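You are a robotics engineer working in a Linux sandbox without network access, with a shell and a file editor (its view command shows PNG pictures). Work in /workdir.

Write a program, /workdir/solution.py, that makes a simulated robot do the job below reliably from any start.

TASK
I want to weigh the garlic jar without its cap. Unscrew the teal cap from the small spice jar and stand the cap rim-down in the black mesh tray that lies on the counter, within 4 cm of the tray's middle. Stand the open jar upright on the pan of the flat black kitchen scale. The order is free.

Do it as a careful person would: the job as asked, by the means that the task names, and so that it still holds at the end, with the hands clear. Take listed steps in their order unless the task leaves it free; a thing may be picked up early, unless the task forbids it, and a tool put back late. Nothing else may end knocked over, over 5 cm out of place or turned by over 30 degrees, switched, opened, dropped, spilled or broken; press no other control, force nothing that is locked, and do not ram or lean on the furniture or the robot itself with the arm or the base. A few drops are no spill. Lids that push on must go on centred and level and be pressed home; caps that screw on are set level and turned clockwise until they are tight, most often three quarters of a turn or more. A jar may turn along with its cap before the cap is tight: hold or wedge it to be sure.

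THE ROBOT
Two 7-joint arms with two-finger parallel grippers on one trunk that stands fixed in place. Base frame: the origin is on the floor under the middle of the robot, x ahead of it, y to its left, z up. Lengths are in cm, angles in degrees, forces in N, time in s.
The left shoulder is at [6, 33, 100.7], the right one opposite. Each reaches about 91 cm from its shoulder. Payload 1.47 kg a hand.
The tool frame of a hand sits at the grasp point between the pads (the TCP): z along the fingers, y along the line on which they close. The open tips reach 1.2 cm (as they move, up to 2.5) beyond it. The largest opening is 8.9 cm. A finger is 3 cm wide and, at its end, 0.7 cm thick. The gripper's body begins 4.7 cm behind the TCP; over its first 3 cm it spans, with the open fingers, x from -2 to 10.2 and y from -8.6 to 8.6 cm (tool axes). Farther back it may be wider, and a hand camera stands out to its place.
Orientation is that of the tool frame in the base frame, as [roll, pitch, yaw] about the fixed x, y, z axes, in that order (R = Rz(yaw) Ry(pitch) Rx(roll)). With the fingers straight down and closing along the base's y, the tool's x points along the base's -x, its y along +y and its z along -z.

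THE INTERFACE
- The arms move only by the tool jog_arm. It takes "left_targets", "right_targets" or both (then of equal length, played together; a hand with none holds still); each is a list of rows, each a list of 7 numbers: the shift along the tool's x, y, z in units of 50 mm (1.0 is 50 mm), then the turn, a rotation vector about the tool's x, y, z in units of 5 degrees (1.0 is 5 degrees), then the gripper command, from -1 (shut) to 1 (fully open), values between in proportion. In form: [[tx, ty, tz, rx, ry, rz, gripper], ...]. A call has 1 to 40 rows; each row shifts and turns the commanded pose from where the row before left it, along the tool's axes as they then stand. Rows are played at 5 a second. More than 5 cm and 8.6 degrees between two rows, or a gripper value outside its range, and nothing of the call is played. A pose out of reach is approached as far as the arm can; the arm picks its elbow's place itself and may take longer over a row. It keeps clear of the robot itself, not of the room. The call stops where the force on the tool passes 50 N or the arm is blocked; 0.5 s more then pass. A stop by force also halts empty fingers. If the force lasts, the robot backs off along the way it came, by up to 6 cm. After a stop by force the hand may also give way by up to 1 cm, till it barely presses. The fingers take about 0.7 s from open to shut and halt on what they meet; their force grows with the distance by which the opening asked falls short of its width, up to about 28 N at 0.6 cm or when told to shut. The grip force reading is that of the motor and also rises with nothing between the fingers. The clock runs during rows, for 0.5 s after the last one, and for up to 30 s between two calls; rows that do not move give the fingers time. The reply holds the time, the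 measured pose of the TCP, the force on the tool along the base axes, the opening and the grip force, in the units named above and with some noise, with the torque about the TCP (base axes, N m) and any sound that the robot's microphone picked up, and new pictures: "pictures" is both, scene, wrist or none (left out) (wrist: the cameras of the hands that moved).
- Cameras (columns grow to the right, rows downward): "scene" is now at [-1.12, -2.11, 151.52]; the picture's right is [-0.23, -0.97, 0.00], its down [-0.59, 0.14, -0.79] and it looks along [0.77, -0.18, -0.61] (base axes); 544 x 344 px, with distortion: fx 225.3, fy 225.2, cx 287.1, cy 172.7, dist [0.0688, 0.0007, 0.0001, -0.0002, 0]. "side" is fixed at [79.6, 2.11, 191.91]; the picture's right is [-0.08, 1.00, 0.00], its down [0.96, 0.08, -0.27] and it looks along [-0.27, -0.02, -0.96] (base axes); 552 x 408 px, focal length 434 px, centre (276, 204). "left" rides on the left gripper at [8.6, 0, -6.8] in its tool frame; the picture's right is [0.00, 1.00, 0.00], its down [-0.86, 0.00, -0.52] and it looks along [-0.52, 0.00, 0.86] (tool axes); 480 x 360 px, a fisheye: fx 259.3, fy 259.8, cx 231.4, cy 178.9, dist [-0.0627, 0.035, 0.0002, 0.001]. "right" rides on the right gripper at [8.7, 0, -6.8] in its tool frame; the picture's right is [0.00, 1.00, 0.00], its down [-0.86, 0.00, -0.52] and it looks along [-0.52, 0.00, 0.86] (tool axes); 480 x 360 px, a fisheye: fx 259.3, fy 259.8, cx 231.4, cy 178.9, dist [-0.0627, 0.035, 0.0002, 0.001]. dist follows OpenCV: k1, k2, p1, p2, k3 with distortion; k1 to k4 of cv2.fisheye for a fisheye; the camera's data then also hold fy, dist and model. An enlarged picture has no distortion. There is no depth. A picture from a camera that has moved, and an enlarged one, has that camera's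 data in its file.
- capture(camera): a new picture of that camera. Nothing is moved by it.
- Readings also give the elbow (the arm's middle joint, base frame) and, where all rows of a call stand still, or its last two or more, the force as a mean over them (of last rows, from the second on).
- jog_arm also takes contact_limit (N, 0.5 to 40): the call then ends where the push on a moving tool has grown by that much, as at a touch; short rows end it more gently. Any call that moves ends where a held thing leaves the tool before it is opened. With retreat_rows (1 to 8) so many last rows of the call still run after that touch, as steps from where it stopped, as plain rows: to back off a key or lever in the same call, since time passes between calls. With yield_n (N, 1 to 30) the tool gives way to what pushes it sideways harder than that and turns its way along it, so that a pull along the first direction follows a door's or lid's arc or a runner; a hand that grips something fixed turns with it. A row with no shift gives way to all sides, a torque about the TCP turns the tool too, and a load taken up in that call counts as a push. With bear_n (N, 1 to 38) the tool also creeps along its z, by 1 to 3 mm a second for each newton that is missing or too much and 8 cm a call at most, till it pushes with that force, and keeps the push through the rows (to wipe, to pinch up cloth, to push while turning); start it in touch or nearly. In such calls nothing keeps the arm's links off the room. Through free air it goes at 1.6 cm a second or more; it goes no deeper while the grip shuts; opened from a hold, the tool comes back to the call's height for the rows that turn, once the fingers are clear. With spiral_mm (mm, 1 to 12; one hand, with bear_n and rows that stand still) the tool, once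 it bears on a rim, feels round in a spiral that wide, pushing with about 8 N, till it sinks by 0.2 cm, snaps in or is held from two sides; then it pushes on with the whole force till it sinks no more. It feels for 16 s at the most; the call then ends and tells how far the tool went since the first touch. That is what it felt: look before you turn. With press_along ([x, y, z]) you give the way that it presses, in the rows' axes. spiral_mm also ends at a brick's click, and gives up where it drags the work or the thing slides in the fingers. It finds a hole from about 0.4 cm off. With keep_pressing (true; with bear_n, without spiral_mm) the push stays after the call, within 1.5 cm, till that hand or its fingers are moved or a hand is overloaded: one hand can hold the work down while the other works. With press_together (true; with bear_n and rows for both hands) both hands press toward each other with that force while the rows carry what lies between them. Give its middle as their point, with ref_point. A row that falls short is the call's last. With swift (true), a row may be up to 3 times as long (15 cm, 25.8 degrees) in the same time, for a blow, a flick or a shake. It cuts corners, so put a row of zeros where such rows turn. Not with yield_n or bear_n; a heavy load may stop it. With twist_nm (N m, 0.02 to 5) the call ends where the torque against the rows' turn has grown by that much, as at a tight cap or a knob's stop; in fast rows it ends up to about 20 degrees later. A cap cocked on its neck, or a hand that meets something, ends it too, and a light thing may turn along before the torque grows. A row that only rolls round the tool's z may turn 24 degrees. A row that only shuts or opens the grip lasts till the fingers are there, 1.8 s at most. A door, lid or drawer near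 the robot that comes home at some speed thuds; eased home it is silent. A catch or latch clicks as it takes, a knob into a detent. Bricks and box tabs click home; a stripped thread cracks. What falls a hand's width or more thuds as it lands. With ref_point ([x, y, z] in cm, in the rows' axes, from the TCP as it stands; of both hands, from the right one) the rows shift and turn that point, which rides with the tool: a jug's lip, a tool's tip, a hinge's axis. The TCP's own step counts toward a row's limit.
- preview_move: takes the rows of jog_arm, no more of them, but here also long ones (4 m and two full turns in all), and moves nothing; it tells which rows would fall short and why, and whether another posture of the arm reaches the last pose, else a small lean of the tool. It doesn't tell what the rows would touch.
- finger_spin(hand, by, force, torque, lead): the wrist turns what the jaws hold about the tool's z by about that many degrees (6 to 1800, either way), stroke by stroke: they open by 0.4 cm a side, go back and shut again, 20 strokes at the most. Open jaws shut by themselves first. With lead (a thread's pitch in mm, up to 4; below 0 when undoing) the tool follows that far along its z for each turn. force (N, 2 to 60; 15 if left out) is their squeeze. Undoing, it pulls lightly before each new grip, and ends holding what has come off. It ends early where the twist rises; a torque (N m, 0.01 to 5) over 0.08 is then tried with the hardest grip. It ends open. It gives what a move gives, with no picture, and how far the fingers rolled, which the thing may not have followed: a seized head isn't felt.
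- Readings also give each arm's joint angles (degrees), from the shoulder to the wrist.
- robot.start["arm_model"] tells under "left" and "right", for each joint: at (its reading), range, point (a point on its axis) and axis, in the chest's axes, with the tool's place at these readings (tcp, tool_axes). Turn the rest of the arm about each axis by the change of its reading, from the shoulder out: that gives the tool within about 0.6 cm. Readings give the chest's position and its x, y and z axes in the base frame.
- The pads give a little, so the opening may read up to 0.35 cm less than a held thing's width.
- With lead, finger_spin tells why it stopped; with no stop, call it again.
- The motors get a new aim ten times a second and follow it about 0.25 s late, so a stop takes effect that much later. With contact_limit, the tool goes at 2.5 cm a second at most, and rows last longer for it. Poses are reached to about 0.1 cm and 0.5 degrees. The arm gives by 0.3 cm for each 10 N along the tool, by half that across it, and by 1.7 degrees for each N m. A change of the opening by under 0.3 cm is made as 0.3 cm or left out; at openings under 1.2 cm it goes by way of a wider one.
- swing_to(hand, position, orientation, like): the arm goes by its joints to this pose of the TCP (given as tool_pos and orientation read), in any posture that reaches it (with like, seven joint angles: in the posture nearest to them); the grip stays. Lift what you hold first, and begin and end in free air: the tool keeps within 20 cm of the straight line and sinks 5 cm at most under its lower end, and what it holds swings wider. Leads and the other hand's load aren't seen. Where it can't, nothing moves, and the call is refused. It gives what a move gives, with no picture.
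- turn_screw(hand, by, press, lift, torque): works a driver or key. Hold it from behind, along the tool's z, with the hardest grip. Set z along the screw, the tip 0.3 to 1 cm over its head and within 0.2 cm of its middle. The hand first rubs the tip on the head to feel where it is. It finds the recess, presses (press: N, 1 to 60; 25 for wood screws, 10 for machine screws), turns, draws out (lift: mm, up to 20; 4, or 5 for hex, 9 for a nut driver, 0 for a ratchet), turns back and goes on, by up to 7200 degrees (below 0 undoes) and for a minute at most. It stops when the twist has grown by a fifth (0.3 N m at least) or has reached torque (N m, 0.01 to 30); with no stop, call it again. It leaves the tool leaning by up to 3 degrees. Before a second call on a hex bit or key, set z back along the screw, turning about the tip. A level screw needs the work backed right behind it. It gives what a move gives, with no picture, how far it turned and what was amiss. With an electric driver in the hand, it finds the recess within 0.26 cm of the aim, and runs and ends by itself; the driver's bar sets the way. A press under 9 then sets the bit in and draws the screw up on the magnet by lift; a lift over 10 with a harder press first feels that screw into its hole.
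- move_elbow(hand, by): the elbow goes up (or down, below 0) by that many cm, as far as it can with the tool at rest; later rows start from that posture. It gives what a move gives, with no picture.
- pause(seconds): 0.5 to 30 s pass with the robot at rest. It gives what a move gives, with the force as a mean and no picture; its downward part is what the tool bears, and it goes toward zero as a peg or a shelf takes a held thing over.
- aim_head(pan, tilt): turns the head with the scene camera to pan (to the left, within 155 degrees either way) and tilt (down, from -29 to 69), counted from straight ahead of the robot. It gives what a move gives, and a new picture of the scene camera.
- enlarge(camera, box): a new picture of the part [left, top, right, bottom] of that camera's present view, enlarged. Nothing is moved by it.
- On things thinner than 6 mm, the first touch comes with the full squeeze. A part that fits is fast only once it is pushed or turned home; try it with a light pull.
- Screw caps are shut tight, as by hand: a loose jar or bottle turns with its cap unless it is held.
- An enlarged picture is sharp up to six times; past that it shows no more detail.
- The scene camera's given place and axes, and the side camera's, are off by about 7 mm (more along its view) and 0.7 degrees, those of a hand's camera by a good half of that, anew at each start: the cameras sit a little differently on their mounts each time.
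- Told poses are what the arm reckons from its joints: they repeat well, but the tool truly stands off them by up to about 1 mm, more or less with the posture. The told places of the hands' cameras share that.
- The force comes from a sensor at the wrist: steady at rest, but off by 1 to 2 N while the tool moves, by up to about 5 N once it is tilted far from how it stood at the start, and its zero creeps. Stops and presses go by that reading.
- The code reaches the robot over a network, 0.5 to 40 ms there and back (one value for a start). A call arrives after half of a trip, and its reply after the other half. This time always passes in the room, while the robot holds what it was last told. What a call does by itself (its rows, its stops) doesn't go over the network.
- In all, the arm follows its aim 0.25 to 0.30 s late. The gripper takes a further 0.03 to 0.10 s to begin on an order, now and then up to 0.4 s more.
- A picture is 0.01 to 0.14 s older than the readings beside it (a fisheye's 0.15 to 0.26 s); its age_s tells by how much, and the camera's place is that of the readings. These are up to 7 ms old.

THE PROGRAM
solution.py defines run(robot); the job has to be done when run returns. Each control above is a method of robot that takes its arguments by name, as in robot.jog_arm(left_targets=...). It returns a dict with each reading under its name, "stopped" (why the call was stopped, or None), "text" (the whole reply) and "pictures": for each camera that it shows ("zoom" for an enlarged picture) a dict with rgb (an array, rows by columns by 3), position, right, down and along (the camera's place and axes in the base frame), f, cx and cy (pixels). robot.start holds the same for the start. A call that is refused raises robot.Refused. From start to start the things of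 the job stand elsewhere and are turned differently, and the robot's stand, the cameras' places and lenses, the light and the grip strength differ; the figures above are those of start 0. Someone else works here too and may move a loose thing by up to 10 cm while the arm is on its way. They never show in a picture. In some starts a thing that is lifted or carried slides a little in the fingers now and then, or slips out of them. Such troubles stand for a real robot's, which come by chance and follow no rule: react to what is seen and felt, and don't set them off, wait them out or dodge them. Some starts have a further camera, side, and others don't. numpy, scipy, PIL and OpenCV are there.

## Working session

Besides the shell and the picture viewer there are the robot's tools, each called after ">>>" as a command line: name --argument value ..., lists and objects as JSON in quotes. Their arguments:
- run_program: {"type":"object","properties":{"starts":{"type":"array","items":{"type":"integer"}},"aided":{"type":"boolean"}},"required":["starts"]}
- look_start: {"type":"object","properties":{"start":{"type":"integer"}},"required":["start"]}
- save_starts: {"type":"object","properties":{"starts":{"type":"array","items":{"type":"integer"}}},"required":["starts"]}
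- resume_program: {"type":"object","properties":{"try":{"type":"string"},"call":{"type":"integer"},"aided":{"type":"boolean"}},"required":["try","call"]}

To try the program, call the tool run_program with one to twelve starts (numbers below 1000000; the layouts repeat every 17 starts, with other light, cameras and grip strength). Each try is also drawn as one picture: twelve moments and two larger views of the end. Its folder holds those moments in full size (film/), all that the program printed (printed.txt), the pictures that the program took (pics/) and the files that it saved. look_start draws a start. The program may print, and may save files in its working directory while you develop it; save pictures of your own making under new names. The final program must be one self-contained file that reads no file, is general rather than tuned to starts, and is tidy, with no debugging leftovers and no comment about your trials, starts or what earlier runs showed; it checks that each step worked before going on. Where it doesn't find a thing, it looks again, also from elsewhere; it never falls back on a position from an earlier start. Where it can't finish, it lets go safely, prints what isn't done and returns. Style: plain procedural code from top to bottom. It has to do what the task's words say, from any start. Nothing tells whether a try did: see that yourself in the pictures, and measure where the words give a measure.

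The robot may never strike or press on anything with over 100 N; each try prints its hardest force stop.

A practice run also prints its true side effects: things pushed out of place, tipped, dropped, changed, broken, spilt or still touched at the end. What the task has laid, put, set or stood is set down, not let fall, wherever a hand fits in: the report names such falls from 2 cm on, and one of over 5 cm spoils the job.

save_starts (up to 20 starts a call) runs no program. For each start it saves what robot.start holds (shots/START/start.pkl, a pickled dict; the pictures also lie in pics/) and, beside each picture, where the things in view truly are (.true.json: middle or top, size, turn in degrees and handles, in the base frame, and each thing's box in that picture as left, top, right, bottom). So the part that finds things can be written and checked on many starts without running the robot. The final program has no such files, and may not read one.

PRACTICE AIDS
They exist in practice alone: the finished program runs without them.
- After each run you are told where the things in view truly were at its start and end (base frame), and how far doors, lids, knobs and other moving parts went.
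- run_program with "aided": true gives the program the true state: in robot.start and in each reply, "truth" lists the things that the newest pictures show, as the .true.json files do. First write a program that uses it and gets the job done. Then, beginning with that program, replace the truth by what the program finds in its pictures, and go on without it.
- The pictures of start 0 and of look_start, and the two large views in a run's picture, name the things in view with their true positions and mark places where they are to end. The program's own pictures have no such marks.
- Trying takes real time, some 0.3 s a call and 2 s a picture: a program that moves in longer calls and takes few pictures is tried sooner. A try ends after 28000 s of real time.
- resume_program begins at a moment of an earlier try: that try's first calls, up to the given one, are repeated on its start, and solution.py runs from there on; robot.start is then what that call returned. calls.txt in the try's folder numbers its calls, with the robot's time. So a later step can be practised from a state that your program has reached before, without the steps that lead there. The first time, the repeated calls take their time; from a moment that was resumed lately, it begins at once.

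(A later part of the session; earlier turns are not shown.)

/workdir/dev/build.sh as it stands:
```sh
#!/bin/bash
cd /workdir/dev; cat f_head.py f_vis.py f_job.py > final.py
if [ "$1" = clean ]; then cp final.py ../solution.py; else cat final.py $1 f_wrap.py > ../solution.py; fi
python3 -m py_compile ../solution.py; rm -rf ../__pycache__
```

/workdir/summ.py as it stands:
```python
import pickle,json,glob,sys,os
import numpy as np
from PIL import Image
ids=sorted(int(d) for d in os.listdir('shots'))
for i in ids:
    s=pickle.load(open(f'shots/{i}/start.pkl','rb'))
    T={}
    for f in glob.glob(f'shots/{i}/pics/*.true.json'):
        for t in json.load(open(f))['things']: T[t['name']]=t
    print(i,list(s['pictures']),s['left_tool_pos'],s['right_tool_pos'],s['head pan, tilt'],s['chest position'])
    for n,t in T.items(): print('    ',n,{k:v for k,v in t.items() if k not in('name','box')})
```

```bash
cd /workdir/dev; cat f_wrap.py x_dropcap.py x_retake.py summ.py; ./build.sh; ls /workdir; ls /workdir/runs 2>/dev/null | tail -3
```

```text
# ======== development wrapper
import pickle as _pk, inspect as _in, time as _tm
_log=open('log.txt','w',buffering=1); _K={}; _N=[0]
def _r(v): return np.round(v,1 if np.ndim(v) else 2).tolist() if v is not None else None
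class _Proxy:
    def __init__(s,r): s._r=r; s.start=r.start; s.Refused=r.Refused; s._t(r.start)
    def _t(s,rep):
        for t in rep.get('truth',[]):
            if t['name'] in('lid','spice jar','kitchen scale pan','bottom drying tray'):
                k={'lid':'lid','spice jar':'jar','kitchen scale pan':'pan','bottom drying tray':'tray'}[t['name']]
                v=(t.get('centre',t.get('top')),t.get('tilt'))
                if k not in _K or np.abs(np.subtract(_K[k][0],v[0])).max()>.35 or abs((_K[k][1] or 0)-(v[1] or 0))>2: print('    TRUE',k,*v,file=_log); _K[k]=v
    def __getattr__(s,n):
        f=getattr(s._r,n)
        def g(**k):
            rep=f(**k); _N[0]+=1
            who='/'.join(x.function for x in _in.stack(0)[1:4] if x.function not in('move','travel','hand_view','head_view','all_views','run'))
            h='left' if 'left_targets' in k else 'right' if 'right_targets' in k else k.get('hand')
            if h: print(_N[0],rep['time'],who,h[0].upper(),_r(rep[h+'_tool_pos']),'w',rep[h+'_grip_width'],'F',rep[h+'_force'],'STOP '+rep['stopped'][:75] if rep['stopped'] else '',*([np.round(rep[h+'_joint angles']).astype(int).tolist()] if 'turn_cap' in who else []),file=_log)
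            else: print(_N[0],who,n,*k.values(),file=_log)
            if rep.get('pictures'): _pk.dump(rep,open(f'd{_N[0]:03d}_{who.split("/")[0]}.pkl','wb'))
            s._t(rep); return rep
        return g
def _spy(name):
    f=globals()[name]
    def g(*a,**k):
        t=_tm.process_time(); v=f(*a,**k); print('   ',name,*[x for x in a if isinstance(x,str)],_r(v[0] if name=='sight_slide' else v),f'{_tm.process_time()-t:.1f}s' if _tm.process_time()-t>.5 else '',file=_log); return v
    globals()[name]=g
for _n in('find_cap','find_open_jar','find_box','sight_slide','rim_contrast'): _spy(_n)
_run=run
def run(robot): _run(_Proxy(robot))

_move=move; _once=[]
def move(robot,state,hand,place,axes=None,grip=OPEN,step=4.0,**o):
    if hand=='right' and grip==SHUT and step==1.0 and not _once:
        _once.append(1)
        k={-18:0.0,-23:0.12,-28:0.22,-13:0.32,-33:0.5,-22:0.9}[min((-18,-23,-28,-13,-33,-22),key=lambda y:abs(y-place[1]) if y!=-22 else (0 if 49<place[0]<53.5 else 99))]
        p=tcp(state,hand); 
        if k: _move(robot,state,hand,p+k*(place-p),None,SHUT,1.0)
        print('drop at',k)
        set_grip(robot,state,hand,0.1); set_grip(robot,state,hand,SHUT)
        return False
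    return _move(robot,state,hand,place,axes,grip,step,**o)

_carry=carry_jar; _once=[]
def carry_jar(robot,state,foot,box):
    if box=='scale' and not _once:
        _once.append(1); return foot,False
    return _carry(robot,state,foot,box)
import sys,glob,re,os
for d in sorted(glob.glob('/workdir/runs/'+sys.argv[1]+'_*'),key=lambda s:int(s.split('start')[1])):
    L=open(d+'/log.txt').read().splitlines(); ev=[]; w={}
    for l in L:
        m=re.match(r'(\d+) ([\d.]+) (\S+) ([LR]) (\[.*?\]) w ([\d.]+) F (\[.*?\])(.*)',l)
        if m:
            n,t,who,h,p,wd,f,stop=m.groups(); wd=float(wd)
            if h in w and w[h]<5 and wd<w[h]-.15: ev.append(f'{n}:{who.split("/")[0]} {h} width {w[h]}->{wd} at {p}')
            elif 'STOP' in stop and not who.startswith('lower'): ev.append(f'{n}:{who.split("/")[0]} {h} stop {p} {stop.split(": ")[-1][:25]}')
            w[h]=wd
        elif l.startswith('    sight_slide') and float(l.split()[1])>0: ev.append('slide '+l.split()[1])
        elif l.strip().startswith('find_') and 'None' in l and 'find_cap' not in l: ev.append(l.strip().replace('find_','').replace(' None','?')[:12])
    takes=sum('set_grip/close_on_jar/take_jar' in l for l in L); appr=sum(bool(re.match(r'\d+ [\d.]+ take_jar L',l)) for l in L)
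    strokes=sum('set_grip/unscrew_cap' in l for l in L)
    print(os.path.basename(d)[9:],f'approaches {appr} takes {takes} strokes {(strokes+1)//2} caps {sum("lower/set_cap" in l for l in L)} |','; '.join(ev),'|',open(d+'/printed.txt').read().strip()[:90].replace('Done: the cap stands in the tray and the open jar on the scale.','Done'))
dev
pics
runs
shots
solution.py
start0
summ.py
015_start8
016_start0
017_start0
```

>>> run_program --starts '[50001,50002,50003,50004,50005,50006,50007,50008]'

```text
start 50001: the program ran to its end; ended at 194 s after 110 calls; force stops 0; side effects: none; picture: runs/018_start50001/film.png
truly, at the start (base frame, cm): spice jar middle [50.8, 35.4, 96.0], turned 22.0 degrees; lid middle [50.8, 35.4, 100.4], turned 22.0 degrees; bottom drying tray top [60.0, -18.0, 91.5], turned -90.0 degrees; kitchen scale pan top [80.8, 15.0, 92.8], turned -90.0 degrees; bottom drying tray middle [60.0, -18.3, 91.6], turned -90.0 degrees
truly, at the end (base frame, cm): spice jar middle [80.3, 15.3, 97.8], turned 15.0 degrees; lid middle [59.5, -18.4, 92.4], turned -81.0 degrees; bottom drying tray top [60.0, -18.0, 91.5], turned -90.0 degrees; kitchen scale pan top [80.8, 15.0, 92.8], turned -90.0 degrees; bottom drying tray middle [60.0, -18.3, 91.6], turned -90.0 degrees; kitchen scale tare button middle [70.4, 9.5, 92.9], slid to -0.0 (shut 0.0, open 0.2); lid lifter middle [74.9, -43.3, 91.9], turned 25.0 degrees; jar sealer adapter middle [88.0, -8.0, 93.6], turned -90.0 degrees; empty quart jar middle [88.5, -45.0, 99.6], turned -110.0 degrees; top right unit drawer middle [60.7, -40.5, 78.1], slid to 0.0 (shut 0.0, open 47.5); empty pint jar middle [74.0, -55.0, 97.1], turned -80.0 degrees
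truly, parts that move: kitchen scale tare button slides from 0 (shut) to 2 (open) mm: -0 at the start, -0 to -0 on the way, -0 at the end; top right unit drawer slides from 0 (shut) to 475 (open) mm: 0 at the start, 0 to 0 on the way, 0 at the end; second right unit drawer slides from 0 (shut) to 475 (open) mm: 0 at the start, 0 to 0 on the way, 0 at the end; sealer lock lever turns from 0 (shut) to 75 (open) degrees: 0 at the start, 0 to 0 on the way, 0 at the end; sealer lid turns from 0 (shut) to 100 (open) degrees: -0 at the start, -0 to -0 on the way, -0 at the end; vacuum button slides from 0 (shut) to 2 (open) mm: -0 at the start, -0 to -0 on the way, -0 at the end; seal button slides from 0 (shut) to 2 (open) mm: -0 at the start, -0 to -0 on the way, -0 at the end; stop button slides from 0 (shut) to 2 (open) mm: -0 at the start, -0 to -0 on the way, -0 at the end
Done: the cap stands in the tray and the open jar on the scale.

start 50002: the program ran to its end; ended at 185 s after 107 calls; force stops 0; side effects: none; picture: runs/018_start50002/film.png
truly, at the start (base frame, cm): spice jar middle [48.9, 29.3, 96.0], turned 125.0 degrees; lid middle [48.9, 29.3, 100.4], turned 125.0 degrees; bottom drying tray top [60.0, -18.0, 91.5], turned -90.0 degrees; kitchen scale pan top [80.8, 15.0, 92.8], turned -90.0 degrees; bottom drying tray middle [60.0, -18.3, 91.6], turned -90.0 degrees; kitchen scale tare button middle [70.4, 9.5, 92.9], slid to -0.0 (shut 0.0, open 0.2)
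truly, at the end (base frame, cm): spice jar middle [81.0, 14.9, 97.8], turned 127.0 degrees; lid middle [60.3, -18.6, 92.4], turned 31.0 degrees; bottom drying tray top [60.0, -18.0, 91.5], turned -90.0 degrees; kitchen scale pan top [80.8, 15.0, 92.8], turned -90.0 degrees; bottom drying tray middle [60.0, -18.3, 91.6], turned -90.0 degrees; jar sealer adapter middle [88.0, -8.0, 93.6], turned -90.0 degrees; lid lifter middle [74.9, -43.3, 91.9], turned 25.0 degrees; kitchen scale tare button middle [70.4, 9.5, 92.9], slid to -0.0 (shut 0.0, open 0.2); empty quart jar middle [88.5, -45.0, 99.6], turned -110.0 degrees; top right unit drawer middle [60.7, -40.5, 78.1], slid to 0.0 (shut 0.0, open 47.5); empty pint jar middle [74.0, -55.0, 97.1], turned -80.0 degrees; kitchen scale middle [79.0, 15.0, 91.9], turned -90.0 degrees
truly, parts that move: kitchen scale tare button slides from 0 (shut) to 2 (open) mm: -0 at the start, -0 to -0 on the way, -0 at the end; top right unit drawer slides from 0 (shut) to 475 (open) mm: 0 at the start, 0 to 0 on the way, 0 at the end; second right unit drawer slides from 0 (shut) to 475 (open) mm: 0 at the start, 0 to 0 on the way, 0 at the end; sealer lock lever turns from 0 (shut) to 75 (open) degrees: 0 at the start, 0 to 0 on the way, 0 at the end; sealer lid turns from 0 (shut) to 100 (open) degrees: -0 at the start, -0 to -0 on the way, -0 at the end; vacuum button slides from 0 (shut) to 2 (open) mm: -0 at the start, -0 to -0 on the way, -0 at the end; seal button slides from 0 (shut) to 2 (open) mm: -0 at the start, -0 to -0 on the way, -0 at the end; stop button slides from 0 (shut) to 2 (open) mm: -0 at the start, -0 to -0 on the way, -0 at the end
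Done: the cap stands in the tray and the open jar on the scale.

start 50003: the program ran to its end; ended at 184 s after 104 calls; force stops 0; side effects: none; picture: runs/018_start50003/film.png
truly, at the start (base frame, cm): spice jar middle [40.9, 19.4, 96.0], turned -12.0 degrees; lid middle [40.9, 19.4, 100.4], turned -12.0 degrees; bottom drying tray top [60.0, -23.0, 91.5], turned -90.0 degrees; kitchen scale pan top [80.8, 10.0, 92.8], turned -90.0 degrees; bottom drying tray middle [60.0, -23.3, 91.6], turned -90.0 degrees; kitchen scale tare button middle [70.4, 4.5, 92.9], slid to -0.0 (shut 0.0, open 0.2)
truly, at the end (base frame, cm): spice jar middle [80.1, 10.9, 97.8], turned 12.0 degrees; lid middle [60.8, -23.8, 92.4], turned -83.0 degrees; bottom drying tray top [60.0, -23.0, 91.5], turned -90.0 degrees; kitchen scale pan top [80.8, 10.0, 92.8], turned -90.0 degrees; bottom drying tray middle [60.0, -23.3, 91.6], turned -90.0 degrees; lid lifter middle [74.9, -48.3, 91.9], turned 25.0 degrees; jar sealer adapter middle [88.0, -13.0, 93.6], turned -90.0 degrees; kitchen scale tare button middle [70.4, 4.5, 92.9], slid to -0.0 (shut 0.0, open 0.2); empty quart jar middle [88.5, -50.0, 99.6], turned -110.0 degrees; top right unit drawer middle [60.7, -45.5, 78.1], slid to 0.0 (shut 0.0, open 47.5); empty pint jar middle [74.0, -60.0, 97.1], turned -80.0 degrees; kitchen scale middle [79.0, 10.0, 91.9], turned -90.0 degrees
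truly, parts that move: kitchen scale tare button slides from 0 (shut) to 2 (open) mm: -0 at the start, -0 to -0 on the way, -0 at the end; top right unit drawer slides from 0 (shut) to 475 (open) mm: 0 at the start, 0 to 0 on the way, 0 at the end; second right unit drawer slides from 0 (shut) to 475 (open) mm: 0 at the start, 0 to 0 on the way, 0 at the end; dial turns from 0 (shut) to 355 (open) degrees: 0 at the start, 0 to 0 on the way, 0 at the end; sealer lock lever turns from 0 (shut) to 75 (open) degrees: 0 at the start, 0 to 0 on the way, 0 at the end; sealer lid turns from 0 (shut) to 100 (open) degrees: -0 at the start, -0 to -0 on the way, -0 at the end; vacuum button slides from 0 (shut) to 2 (open) mm: -0 at the start, -0 to -0 on the way, -0 at the end; seal button slides from 0 (shut) to 2 (open) mm: -0 at the start, -0 to -0 on the way, -0 at the end
Done: the cap stands in the tray and the open jar on the scale.

start 50004: the program ran to its end; ended at 190 s after 110 calls; force stops 0; side effects: none; picture: runs/018_start50004/film.png
truly, at the start (base frame, cm): spice jar middle [50.0, 31.8, 96.0], turned 53.0 degrees; lid middle [50.0, 31.8, 100.4], turned 53.0 degrees; bottom drying tray top [51.3, -22.2, 91.5], turned -94.0 degrees; kitchen scale pan top [75.8, 10.0, 92.8], turned -90.0 degrees; bottom drying tray middle [51.3, -22.5, 91.6], turned -94.0 degrees; kitchen scale tare button middle [65.4, 4.5, 92.9], slid to -0.0 (shut 0.0, open 0.2)
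truly, at the end (base frame, cm): spice jar middle [76.1, 11.5, 97.8], turned 61.0 degrees; lid middle [52.0, -23.2, 92.4], turned -49.0 degrees; bottom drying tray top [51.3, -22.2, 91.5], turned -94.0 degrees; kitchen scale pan top [75.8, 10.0, 92.8], turned -90.0 degrees; bottom drying tray middle [51.3, -22.5, 91.6], turned -94.0 degrees; kitchen scale tare button middle [65.4, 4.5, 92.9], slid to -0.0 (shut 0.0, open 0.2); lid lifter middle [69.9, -48.3, 91.9], turned 25.0 degrees; jar sealer adapter middle [83.0, -13.0, 93.6], turned -90.0 degrees; top right unit drawer middle [55.7, -45.5, 78.1], slid to 0.0 (shut 0.0, open 47.5); grey hose plug middle [74.6, 24.9, 91.6], turned 61.0 degrees; empty quart jar middle [83.5, -50.0, 99.6], turned -110.0 degrees; empty pint jar middle [69.0, -60.0, 97.1], turned -80.0 degrees
truly, parts that move: kitchen scale tare button slides from 0 (shut) to 2 (open) mm: -0 at the start, -0 to -0 on the way, -0 at the end; top right unit drawer slides from 0 (shut) to 475 (open) mm: 0 at the start, 0 to 0 on the way, 0 at the end; second right unit drawer slides from 0 (shut) to 475 (open) mm: 0 at the start, 0 to 0 on the way, 0 at the end; sealer lock lever turns from 0 (shut) to 75 (open) degrees: 0 at the start, 0 to 0 on the way, 0 at the end; sealer lid turns from 0 (shut) to 100 (open) degrees: -0 at the start, -0 to -0 on the way, -0 at the end; vacuum button slides from 0 (shut) to 2 (open) mm: -0 at the start, -0 to -0 on the way, -0 at the end; seal button slides from 0 (shut) to 2 (open) mm: -0 at the start, -0 to -0 on the way, -0 at the end; stop button slides from 0 (shut) to 2 (open) mm: -0 at the start, -0 to -0 on the way, -0 at the end
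Done: the cap stands in the tray and the open jar on the scale.

start 50005: the program ran to its end; ended at 186 s after 110 calls; force stops 0; side effects: none; picture: runs/018_start50005/film.png
truly, at the start (base frame, cm): spice jar middle [44.1, 20.0, 96.0], turned -148.0 degrees; lid middle [44.1, 20.0, 100.4], turned -148.0 degrees; bottom drying tray top [55.0, -33.0, 91.5], turned -90.0 degrees; kitchen scale pan top [75.8, 0.0, 92.8], turned -90.0 degrees; bottom drying tray middle [55.0, -33.3, 91.6], turned -90.0 degrees
truly, at the end (base frame, cm): spice jar middle [76.0, 0.8, 97.8], turned -125.0 degrees; lid middle [55.1, -33.7, 92.4], turned 131.0 degrees; bottom drying tray top [55.0, -33.0, 91.5], turned -90.0 degrees; kitchen scale pan top [75.8, 0.0, 92.8], turned -90.0 degrees; bottom drying tray middle [55.0, -33.3, 91.6], turned -90.0 degrees; lid lifter middle [69.9, -58.3, 91.9], turned 25.0 degrees; jar sealer adapter middle [83.0, -23.0, 93.6], turned -90.0 degrees; kitchen scale tare button middle [65.4, -5.5, 92.9], slid to -0.0 (shut 0.0, open 0.2); empty quart jar middle [83.5, -60.0, 99.6], turned -110.0 degrees; top right unit drawer middle [55.7, -55.5, 78.1], slid to 0.0 (shut 0.0, open 47.5); empty pint jar middle [69.0, -70.0, 97.1], turned -80.0 degrees; screw band middle [78.5, 37.2, 91.9], turned -90.0 degrees; kitchen scale middle [74.0, 0.0, 91.9], turned -90.0 degrees
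truly, parts that move: kitchen scale tare button slides from 0 (shut) to 2 (open) mm: -0 at the start, -0 to -0 on the way, -0 at the end; top right unit drawer slides from 0 (shut) to 475 (open) mm: 0 at the start, 0 to 0 on the way, 0 at the end; second right unit drawer slides from 0 (shut) to 475 (open) mm: 0 at the start, 0 to 0 on the way, 0 at the end; sealer lock lever turns from 0 (shut) to 75 (open) degrees: 0 at the start, 0 to 0 on the way, 0 at the end; sealer lid turns from 0 (shut) to 100 (open) degrees: -0 at the start, -0 to -0 on the way, -0 at the end; vacuum button slides from 0 (shut) to 2 (open) mm: -0 at the start, -0 to -0 on the way, -0 at the end; seal button slides from 0 (shut) to 2 (open) mm: -0 at the start, -0 to -0 on the way, -0 at the end; stop button slides from 0 (shut) to 2 (open) mm: -0 at the start, -0 to -0 on the way, -0 at the end
Done: the cap stands in the tray and the open jar on the scale.

start 50006: the program ran to its end; ended at 180 s after 103 calls; force stops 0; side effects: none; picture: runs/018_start50006/film.png
truly, at the start (base frame, cm): spice jar middle [36.7, 12.8, 96.0], turned 158.0 degrees; lid middle [36.7, 12.8, 100.4], turned 158.0 degrees; bottom drying tray top [55.0, -18.0, 91.5], turned -90.0 degrees; kitchen scale pan top [75.8, 15.0, 92.8], turned -90.0 degrees; bottom drying tray middle [55.0, -18.3, 91.6], turned -90.0 degrees; kitchen scale tare button middle [65.4, 9.5, 92.9], slid to -0.0 (shut 0.0, open 0.2)
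truly, at the end (base frame, cm): spice jar middle [76.6, 15.1, 97.8], turned -161.0 degrees; lid middle [54.0, -19.1, 92.4], turned 100.0 degrees; bottom drying tray top [55.0, -18.0, 91.5], turned -90.0 degrees; kitchen scale pan top [75.8, 15.0, 92.8], turned -90.0 degrees; bottom drying tray middle [55.0, -18.3, 91.6], turned -90.0 degrees; lid lifter middle [69.9, -43.3, 91.9], turned 25.0 degrees; kitchen scale tare button middle [65.4, 9.5, 92.9], slid to -0.0 (shut 0.0, open 0.2); jar sealer adapter middle [83.0, -8.0, 93.6], turned -90.0 degrees; top right unit drawer middle [55.7, -40.5, 78.1], slid to 0.0 (shut 0.0, open 47.5); empty quart jar middle [83.5, -45.0, 99.6], turned -110.0 degrees; grey hose plug middle [74.6, 29.9, 91.6], turned 61.0 degrees; empty pint jar middle [69.0, -55.0, 97.1], turned -80.0 degrees
truly, parts that move: kitchen scale tare button slides from 0 (shut) to 2 (open) mm: -0 at the start, -0 to -0 on the way, -0 at the end; top right unit drawer slides from 0 (shut) to 475 (open) mm: 0 at the start, 0 to 0 on the way, 0 at the end; second right unit drawer slides from 0 (shut) to 475 (open) mm: 0 at the start, 0 to 0 on the way, 0 at the end; sealer lock lever turns from 0 (shut) to 75 (open) degrees: 0 at the start, 0 to 0 on the way, 0 at the end; sealer lid turns from 0 (shut) to 100 (open) degrees: -0 at the start, -0 to -0 on the way, -0 at the end; vacuum button slides from 0 (shut) to 2 (open) mm: -0 at the start, -0 to -0 on the way, -0 at the end; seal button slides from 0 (shut) to 2 (open) mm: -0 at the start, -0 to -0 on the way, -0 at the end; stop button slides from 0 (shut) to 2 (open) mm: -0 at the start, -0 to -0 on the way, -0 at the end
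Done: the cap stands in the tray and the open jar on the scale.

start 50007: the program ran to its end; ended at 183 s after 104 calls; force stops 0; side effects: none; picture: runs/018_start50007/film.png
truly, at the start (base frame, cm): spice jar middle [43.8, 24.9, 96.0], turned 96.0 degrees; lid middle [43.8, 24.9, 100.4], turned 96.0 degrees; bottom drying tray top [60.0, -23.0, 91.5], turned -90.0 degrees; kitchen scale pan top [80.8, 10.0, 92.8], turned -90.0 degrees; bottom drying tray middle [60.0, -23.3, 91.6], turned -90.0 degrees; kitchen scale tare button middle [70.4, 4.5, 92.9], slid to -0.0 (shut 0.0, open 0.2)
truly, at the end (base frame, cm): spice jar middle [81.0, 10.7, 97.8], turned 109.0 degrees; lid middle [59.9, -23.7, 92.4], turned 12.0 degrees; bottom drying tray top [60.0, -23.0, 91.5], turned -90.0 degrees; kitchen scale pan top [80.8, 10.0, 92.8], turned -90.0 degrees; bottom drying tray middle [60.0, -23.3, 91.6], turned -90.0 degrees; lid lifter middle [74.9, -48.3, 91.9], turned 25.0 degrees; jar sealer adapter middle [88.0, -13.0, 93.6], turned -90.0 degrees; kitchen scale tare button middle [70.4, 4.5, 92.9], slid to -0.0 (shut 0.0, open 0.2); empty quart jar middle [88.5, -50.0, 99.6], turned -110.0 degrees; top right unit drawer middle [60.7, -45.5, 78.1], slid to 0.0 (shut 0.0, open 47.5); empty pint jar middle [74.0, -60.0, 97.1], turned -80.0 degrees
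truly, parts that move: kitchen scale tare button slides from 0 (shut) to 2 (open) mm: -0 at the start, -0 to -0 on the way, -0 at the end; top right unit drawer slides from 0 (shut) to 475 (open) mm: 0 at the start, 0 to 0 on the way, 0 at the end; second right unit drawer slides from 0 (shut) to 475 (open) mm: 0 at the start, 0 to 0 on the way, 0 at the end; sealer lock lever turns from 0 (shut) to 75 (open) degrees: 0 at the start, 0 to 0 on the way, 0 at the end; sealer lid turns from 0 (shut) to 100 (open) degrees: -0 at the start, -0 to -0 on the way, -0 at the end; vacuum button slides from 0 (shut) to 2 (open) mm: -0 at the start, -0 to -0 on the way, -0 at the end; seal button slides from 0 (shut) to 2 (open) mm: -0 at the start, -0 to -0 on the way, -0 at the end; stop button slides from 0 (shut) to 2 (open) mm: -0 at the start, -0 to -0 on the way, -0 at the end
Done: the cap stands in the tray and the open jar on the scale.

start 50008: the program ran to its end; ended at 181 s after 101 calls; force stops 0; side effects: none; picture: runs/018_start50008/film.png
truly, at the start (base frame, cm): spice jar middle [28.2, 6.0, 96.0], turned -173.0 degrees; lid middle [28.2, 6.0, 100.4], turned -173.0 degrees; bottom drying tray top [45.0, -23.0, 91.5], turned -90.0 degrees; kitchen scale pan top [65.8, 10.0, 92.8], turned -90.0 degrees; bottom drying tray middle [45.0, -23.3, 91.6], turned -90.0 degrees; kitchen scale tare button middle [55.4, 4.5, 92.9], slid to -0.0 (shut 0.0, open 0.2); jar sealer adapter middle [73.0, -13.0, 93.6], turned -90.0 degrees; kitchen scale middle [64.0, 10.0, 91.9], turned -90.0 degrees; grey hose plug middle [64.6, 24.9, 91.6], turned 61.0 degrees
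truly, at the end (base frame, cm): spice jar middle [66.4, 9.4, 97.8], turned -121.0 degrees; lid middle [44.2, -23.2, 92.4], turned 132.0 degrees; bottom drying tray top [45.0, -23.0, 91.5], turned -90.0 degrees; kitchen scale pan top [65.8, 10.0, 92.8], turned -90.0 degrees; bottom drying tray middle [45.0, -23.3, 91.6], turned -90.0 degrees; kitchen scale tare button middle [55.4, 4.5, 92.9], slid to -0.0 (shut 0.0, open 0.2); jar sealer adapter middle [73.0, -13.0, 93.6], turned -90.0 degrees; lid lifter middle [59.9, -48.3, 91.9], turned 25.0 degrees; grey hose plug middle [64.6, 24.9, 91.6], turned 61.0 degrees; screw band middle [68.6, 47.2, 91.9], turned -90.0 degrees; flat jar lid middle [68.6, 47.2, 91.2], turned 70.0 degrees; clear hose middle [79.0, 36.5, 96.6]; empty quart jar middle [73.5, -50.0, 99.6], turned -110.0 degrees; top right unit drawer middle [45.7, -45.5, 78.1], slid to 0.0 (shut 0.0, open 47.5); empty pint jar middle [59.0, -60.0, 97.1], turned -80.0 degrees; kitchen scale middle [64.0, 10.0, 91.9], turned -90.0 degrees
truly, parts that move: kitchen scale tare button slides from 0 (shut) to 2 (open) mm: -0 at the start, -0 to -0 on the way, -0 at the end; top right unit drawer slides from 0 (shut) to 475 (open) mm: 0 at the start, 0 to 0 on the way, 0 at the end; second right unit drawer slides from 0 (shut) to 475 (open) mm: 0 at the start, 0 to 0 on the way, 0 at the end; sealer lock lever turns from 0 (shut) to 75 (open) degrees: 0 at the start, 0 to 0 on the way, 0 at the end; sealer lid turns from 0 (shut) to 100 (open) degrees: -0 at the start, -0 to -0 on the way, -0 at the end; vacuum button slides from 0 (shut) to 2 (open) mm: -0 at the start, -0 to -0 on the way, -0 at the end; seal button slides from 0 (shut) to 2 (open) mm: -0 at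 the start, -0 to -0 on the way, -0 at the end; stop button slides from 0 (shut) to 2 (open) mm: -0 at the start, -0 to -0 on the way, -0 at the end
Done: the cap stands in the tray and the open jar on the scale.
```

```bash
cd /workdir/dev; python3 summ.py 018; for d in ../runs/018_*; do grep rim_contrast $d/log.txt | tr '\n' ' '; echo; done
```

```text
50001 approaches 1 takes 1 strokes 4 caps 1 |  | Done
50002 approaches 1 takes 1 strokes 4 caps 1 | slide 0.9 | Done
50003 approaches 1 takes 1 strokes 4 caps 1 |  | Done
50004 approaches 1 takes 1 strokes 4 caps 1 |  | Done
50005 approaches 1 takes 1 strokes 4 caps 1 | slide 0.5; slide 0.6 | Done
50006 approaches 1 takes 1 strokes 4 caps 1 | 74:carry_jar L width 4.28->3.56 at [52.2, -1.9, 101.4] | Done
50007 approaches 1 takes 1 strokes 4 caps 1 |  | Done
50008 approaches 1 takes 1 strokes 4 caps 1 |  | Done
    rim_contrast 0.009999999776482582      rim_contrast 0.009999999776482582      rim_contrast 0.019999999552965164      rim_contrast 0.019999999552965164  
    rim_contrast 0.019999999552965164      rim_contrast 0.019999999552965164      rim_contrast 0.029999999329447746      rim_contrast 0.029999999329447746  
    rim_contrast 0.029999999329447746      rim_contrast 0.009999999776482582      rim_contrast 0.03999999910593033      rim_contrast 0.019999999552965164  
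    rim_contrast 0.019999999552965164      rim_contrast 0.019999999552965164      rim_contrast 0.019999999552965164      rim_contrast 0.019999999552965164  
    rim_contrast 0.029999999329447746      rim_contrast 0.009999999776482582      rim_contrast 0.03999999910593033      rim_contrast 0.029999999329447746  
    rim_contrast 0.03999999910593033      rim_contrast 0.019999999552965164      rim_contrast 0.05000000074505806      rim_contrast 0.03999999910593033  
    rim_contrast -0.0      rim_contrast -0.019999999552965164      rim_contrast 0.009999999776482582      rim_contrast 0.019999999552965164  
    rim_contrast 0.03999999910593033      rim_contrast 0.029999999329447746      rim_contrast 0.019999999552965164      rim_contrast 0.03999999910593033  
```

View /workdir/runs/018_start50004/film.png

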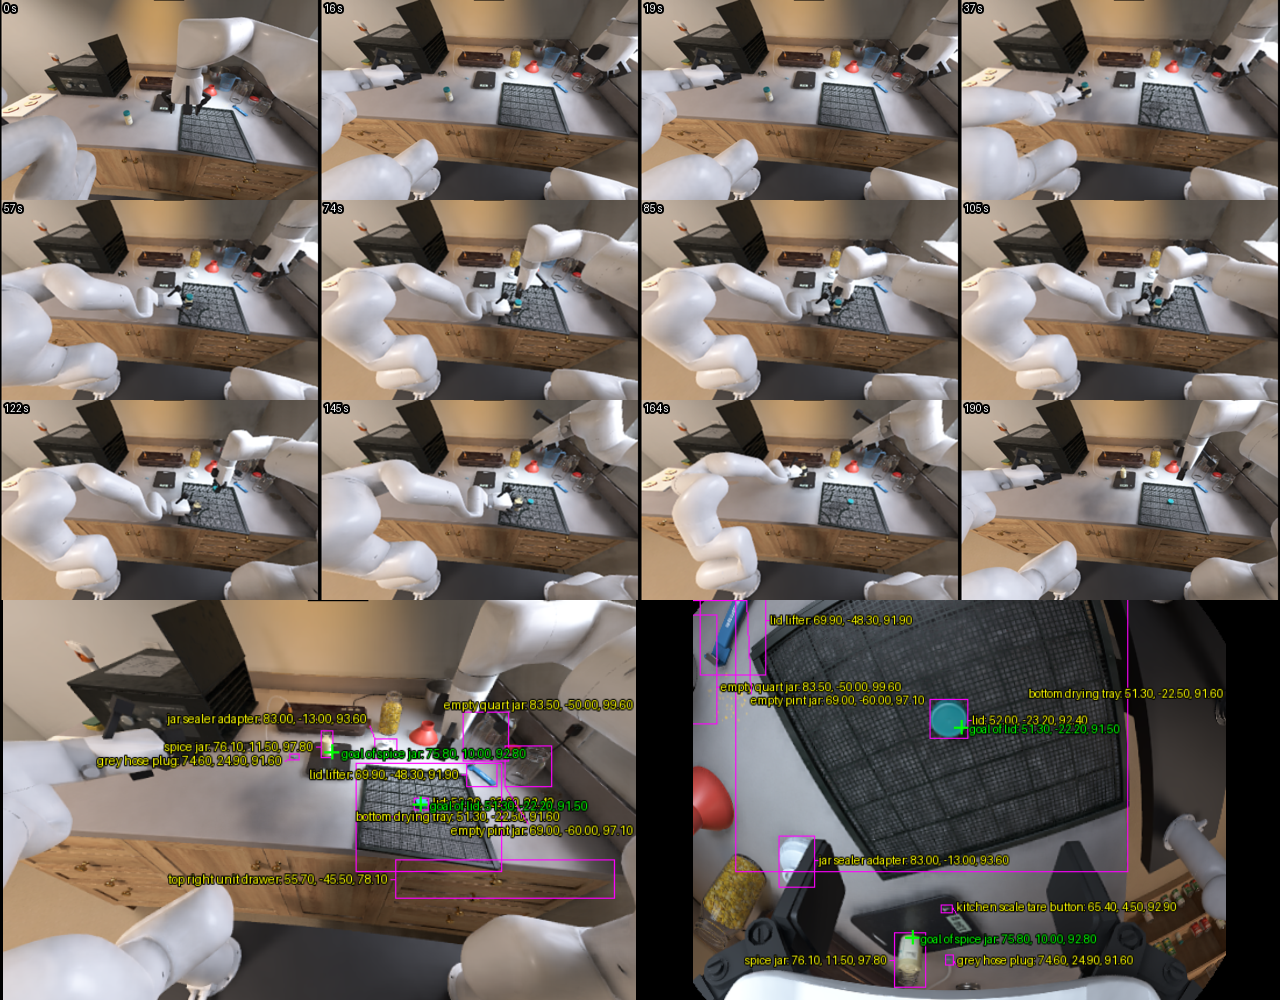

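```bash
cd /workdir/dev; ./build.sh x_dropcap.py
```

```text
(no output)
```

>>> run_program --starts '[3,16,14,8,7]' --aided true

```text
start 3: the program ran to its end; ended at 207 s after 131 calls; force stops 0; side effects: none; picture: runs/019_start3/film.png
truly, at the start (base frame, cm): spice jar middle [64.4, 28.9, 96.0], turned -124.0 degrees; lid middle [64.4, 28.9, 100.4], turned -124.0 degrees; bottom drying tray top [60.0, -23.0, 91.5], turned -90.0 degrees; kitchen scale pan top [80.8, 10.0, 92.8], turned -90.0 degrees; bottom drying tray middle [60.0, -23.3, 91.6], turned -90.0 degrees
truly, at the end (base frame, cm): spice jar middle [48.7, -17.6, 96.5], turned 25.0 degrees; lid middle [48.7, -17.6, 101.0], turned 25.0 degrees; bottom drying tray top [60.0, -23.0, 91.5], turned -90.0 degrees; kitchen scale pan top [80.8, 10.0, 92.8], turned -90.0 degrees; bottom drying tray middle [60.0, -23.3, 91.6], turned -90.0 degrees; kitchen scale tare button middle [70.4, 4.5, 92.9], slid to -0.0 (shut 0.0, open 0.2); lid lifter middle [75.0, -48.3, 91.9], turned 25.0 degrees; empty pint jar middle [74.0, -60.0, 97.1], turned -80.0 degrees; top right unit drawer middle [60.7, -45.5, 78.1], slid to 0.0 (shut 0.0, open 47.5)
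truly, parts that move: kitchen scale tare button slides from 0 (shut) to 2 (open) mm: -0 at the start, -0 to -0 on the way, -0 at the end; sealer lid turns from 0 (shut) to 100 (open) degrees: -0 at the start, -0 to -0 on the way, -0 at the end; top right unit drawer slides from 0 (shut) to 475 (open) mm: 0 at the start, 0 to 0 on the way, 0 at the end
Stopped: the jar could not be carried to the tray. Not done: unscrew the cap; stand the open jar on the scale; see that the cap stands in the tray's middle.

start 16: the program ran to its end; ended at 209 s after 124 calls; force stops 0; side effects: none; picture: runs/019_start16/film.png
truly, at the start (base frame, cm): spice jar middle [58.3, 26.9, 96.0], turned 76.0 degrees; lid middle [58.3, 26.9, 100.4], turned 76.0 degrees; bottom drying tray top [60.0, -28.0, 91.5], turned -90.0 degrees; kitchen scale pan top [80.8, 5.0, 92.8], turned -90.0 degrees; bottom drying tray middle [60.0, -28.3, 91.6], turned -90.0 degrees; kitchen scale tare button middle [70.4, -0.5, 92.9], slid to -0.0 (shut 0.0, open 0.2)
truly, at the end (base frame, cm): spice jar middle [80.8, 5.7, 97.8], turned 65.0 degrees; lid middle [59.3, -28.5, 93.5], turned -19.0 degrees; bottom drying tray top [60.0, -28.0, 91.5], turned -90.0 degrees; kitchen scale pan top [80.8, 5.0, 92.8], turned -90.0 degrees; bottom drying tray middle [60.0, -28.3, 91.6], turned -90.0 degrees; kitchen scale tare button middle [70.4, -0.5, 92.9], slid to -0.0 (shut 0.0, open 0.2); lid lifter middle [74.9, -53.3, 91.9], turned 25.0 degrees; jar sealer adapter middle [88.0, -18.0, 93.6], turned -90.0 degrees; empty quart jar middle [88.5, -55.0, 99.6], turned -110.0 degrees; top right unit drawer middle [60.7, -50.5, 78.1], slid to 0.0 (shut 0.0, open 47.5);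 empty pint jar middle [74.0, -65.0, 97.1], turned -80.0 degrees
truly, parts that move: kitchen scale tare button slides from 0 (shut) to 2 (open) mm: -0 at the start, -0 to -0 on the way, -0 at the end; top right unit drawer slides from 0 (shut) to 475 (open) mm: 0 at the start, 0 to 0 on the way, 0 at the end; sealer lock lever turns from 0 (shut) to 75 (open) degrees: 0 at the start, 0 to 0 on the way, 0 at the end; sealer lid turns from 0 (shut) to 100 (open) degrees: -0 at the start, -0 to -0 on the way, -0 at the end; vacuum button slides from 0 (shut) to 2 (open) mm: -0 at the start, -0 to -0 on the way, -0 at the end; seal button slides from 0 (shut) to 2 (open) mm: -0 at the start, -0 to -0 on the way, -0 at the end; stop button slides from 0 (shut) to 2 (open) mm: -0 at the start, -0 to -0 on the way, -0 at the end; second right unit drawer slides from 0 (shut) to 475 (open) mm: 0 at the start, 0 to 0 on the way, 0 at the end
drop at 0.22
Done: the cap stands in the tray and the open jar on the scale.

start 14: the program ran to its end; ended at 205 s after 121 calls; force stops 0; side effects: none; picture: runs/019_start14/film.png
truly, at the start (base frame, cm): spice jar middle [51.6, 31.1, 96.0], turned 44.0 degrees; lid middle [51.6, 31.1, 100.4], turned 44.0 degrees; bottom drying tray top [60.0, -13.0, 91.5], turned -90.0 degrees; kitchen scale pan top [80.8, 20.0, 92.8], turned -90.0 degrees; bottom drying tray middle [60.0, -13.3, 91.6], turned -90.0 degrees; kitchen scale tare button middle [70.4, 14.5, 92.9], slid to -0.0 (shut 0.0, open 0.2)
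truly, at the end (base frame, cm): spice jar middle [80.6, 20.0, 97.8], turned 46.0 degrees; lid middle [60.0, -13.1, 92.4], turned -8.0 degrees; bottom drying tray top [60.0, -13.0, 91.5], turned -90.0 degrees; kitchen scale pan top [80.8, 20.0, 92.8], turned -90.0 degrees; bottom drying tray middle [60.0, -13.3, 91.6], turned -90.0 degrees; kitchen scale tare button middle [70.4, 14.5, 92.9], slid to -0.0 (shut 0.0, open 0.2); jar sealer adapter middle [88.0, -3.0, 93.6], turned -90.0 degrees; lid lifter middle [74.9, -38.3, 91.9], turned 25.0 degrees; empty quart jar middle [88.5, -40.0, 99.6], turned -110.0 degrees; top right unit drawer middle [60.7, -35.5, 78.1], slid to 0.0 (shut 0.0, open 47.5); empty pint jar middle [74.0, -50.0, 97.1], turned -80.0 degrees; kitchen scale middle [79.0, 20.0, 91.9], turned -90.0 degrees
truly, parts that move: kitchen scale tare button slides from 0 (shut) to 2 (open) mm: -0 at the start, -0 to -0 on the way, -0 at the end; top right unit drawer slides from 0 (shut) to 475 (open) mm: 0 at the start, 0 to 0 on the way, 0 at the end; sealer lock lever turns from 0 (shut) to 75 (open) degrees: 0 at the start, 0 to 0 on the way, 0 at the end; sealer lid turns from 0 (shut) to 100 (open) degrees: -0 at the start, -0 to -0 on the way, -0 at the end; vacuum button slides from 0 (shut) to 2 (open) mm: -0 at the start, -0 to -0 on the way, -0 at the end; seal button slides from 0 (shut) to 2 (open) mm: -0 at the start, -0 to -0 on the way, -0 at the end; stop button slides from 0 (shut) to 2 (open) mm: -0 at the start, -0 to -0 on the way, -0 at the end; second right unit drawer slides from 0 (shut) to 475 (open) mm: 0 at the start, 0 to 0 on the way, 0 at the end
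drop at 0.32
Done: the cap stands in the tray and the open jar on the scale.

start 8: the program ran to its end; ended at 266 s after 155 calls; force stops 0; side effects: none; picture: runs/019_start8/film.png
truly, at the start (base frame, cm): spice jar middle [44.1, 20.0, 96.0], turned -148.0 degrees; lid middle [44.1, 20.0, 100.4], turned -148.0 degrees; bottom drying tray top [55.0, -33.0, 91.5], turned -90.0 degrees; kitchen scale pan top [75.8, 0.0, 92.8], turned -90.0 degrees; kitchen scale tare button middle [65.4, -5.5, 92.9], slid to -0.0 (shut 0.0, open 0.2); bottom drying tray middle [55.0, -33.3, 91.6], turned -90.0 degrees; kitchen scale middle [74.0, 0.0, 91.9], turned -90.0 degrees
truly, at the end (base frame, cm): spice jar middle [76.1, -0.4, 97.8], turned -135.0 degrees; lid middle [54.6, -33.3, 92.4], turned 141.0 degrees; bottom drying tray top [55.0, -33.0, 91.5], turned -90.0 degrees; kitchen scale pan top [75.8, 0.0, 92.8], turned -90.0 degrees; bottom drying tray middle [55.0, -33.3, 91.6], turned -90.0 degrees; kitchen scale tare button middle [65.4, -5.5, 92.9], slid to -0.0 (shut 0.0, open 0.2); lid lifter middle [69.9, -58.3, 91.9], turned 25.0 degrees; jar sealer adapter middle [83.0, -23.0, 93.6], turned -90.0 degrees; empty quart jar middle [83.5, -60.0, 99.6], turned -110.0 degrees; top right unit drawer middle [55.7, -55.5, 78.1], slid to 0.0 (shut 0.0, open 47.5); empty pint jar middle [69.0, -70.0, 97.1], turned -80.0 degrees; screw band middle [78.5, 37.2, 91.9], turned -90.0 degrees; kitchen scale middle [74.0, 0.0, 91.9], turned -90.0 degrees
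truly, parts that move: kitchen scale tare button slides from 0 (shut) to 2 (open) mm: -0 at the start, -0 to -0 on the way, -0 at the end; top right unit drawer slides from 0 (shut) to 475 (open) mm: 0 at the start, 0 to 0 on the way, 0 at the end; sealer lock lever turns from 0 (shut) to 75 (open) degrees: 0 at the start, 0 to 0 on the way, 0 at the end; sealer lid turns from 0 (shut) to 100 (open) degrees: -0 at the start, -0 to -0 on the way, -0 at the end; vacuum button slides from 0 (shut) to 2 (open) mm: -0 at the start, -0 to -0 on the way, -0 at the end; seal button slides from 0 (shut) to 2 (open) mm: -0 at the start, -0 to -0 on the way, -0 at the end; stop button slides from 0 (shut) to 2 (open) mm: -0 at the start, -0 to -0 on the way, -0 at the end; second right unit drawer slides from 0 (shut) to 475 (open) mm: 0 at the start, 0 to 0 on the way, 0 at the end
drop at 0.5
Done: the cap stands in the tray and the open jar on the scale.

start 7: the program ran to its end; ended at 212 s after 127 calls; force stops 0; side effects: spice jar/cap was dropped, not set down; picture: runs/019_start7/film.png
truly, at the start (base frame, cm): spice jar middle [50.0, 31.8, 96.0], turned 53.0 degrees; lid middle [50.0, 31.8, 100.4], turned 53.0 degrees; bottom drying tray top [51.3, -22.2, 91.5], turned -94.0 degrees; kitchen scale pan top [75.8, 10.0, 92.8], turned -90.0 degrees; bottom drying tray middle [51.3, -22.5, 91.6], turned -94.0 degrees; kitchen scale tare button middle [65.4, 4.5, 92.9], slid to -0.0 (shut 0.0, open 0.2)
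truly, at the end (base frame, cm): spice jar middle [75.0, 10.4, 97.8], turned 48.0 degrees; lid middle [51.6, -22.3, 92.4], turned -9.0 degrees; bottom drying tray top [51.3, -22.2, 91.5], turned -94.0 degrees; kitchen scale pan top [75.8, 10.0, 92.8], turned -90.0 degrees; bottom drying tray middle [51.3, -22.5, 91.6], turned -94.0 degrees; kitchen scale tare button middle [65.4, 4.5, 92.9], slid to -0.0 (shut 0.0, open 0.2); jar sealer adapter middle [83.0, -13.0, 93.6], turned -90.0 degrees; lid lifter middle [69.9, -48.3, 91.9], turned 25.0 degrees; top right unit drawer middle [55.7, -45.5, 78.1], slid to 0.0 (shut 0.0, open 47.5); grey hose plug middle [74.6, 24.9, 91.6], turned 61.0 degrees
truly, parts that move: kitchen scale tare button slides from 0 (shut) to 2 (open) mm: -0 at the start, -0 to -0 on the way, -0 at the end; top right unit drawer slides from 0 (shut) to 475 (open) mm: 0 at the start, 0 to 0 on the way, 0 at the end; sealer lock lever turns from 0 (shut) to 75 (open) degrees: 0 at the start, 0 to 0 on the way, 0 at the end; sealer lid turns from 0 (shut) to 100 (open) degrees: -0 at the start, -0 to -0 on the way, -0 at the end; vacuum button slides from 0 (shut) to 2 (open) mm: -0 at the start, -0 to -0 on the way, -0 at the end; seal button slides from 0 (shut) to 2 (open) mm: -0 at the start, -0 to -0 on the way, -0 at the end; stop button slides from 0 (shut) to 2 (open) mm: -0 at the start, -0 to -0 on the way, -0 at the end; second right unit drawer slides from 0 (shut) to 475 (open) mm: 0 at the start, 0 to 0 on the way, 0 at the end
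drop at 0.9
Done: the cap stands in the tray and the open jar on the scale.
```

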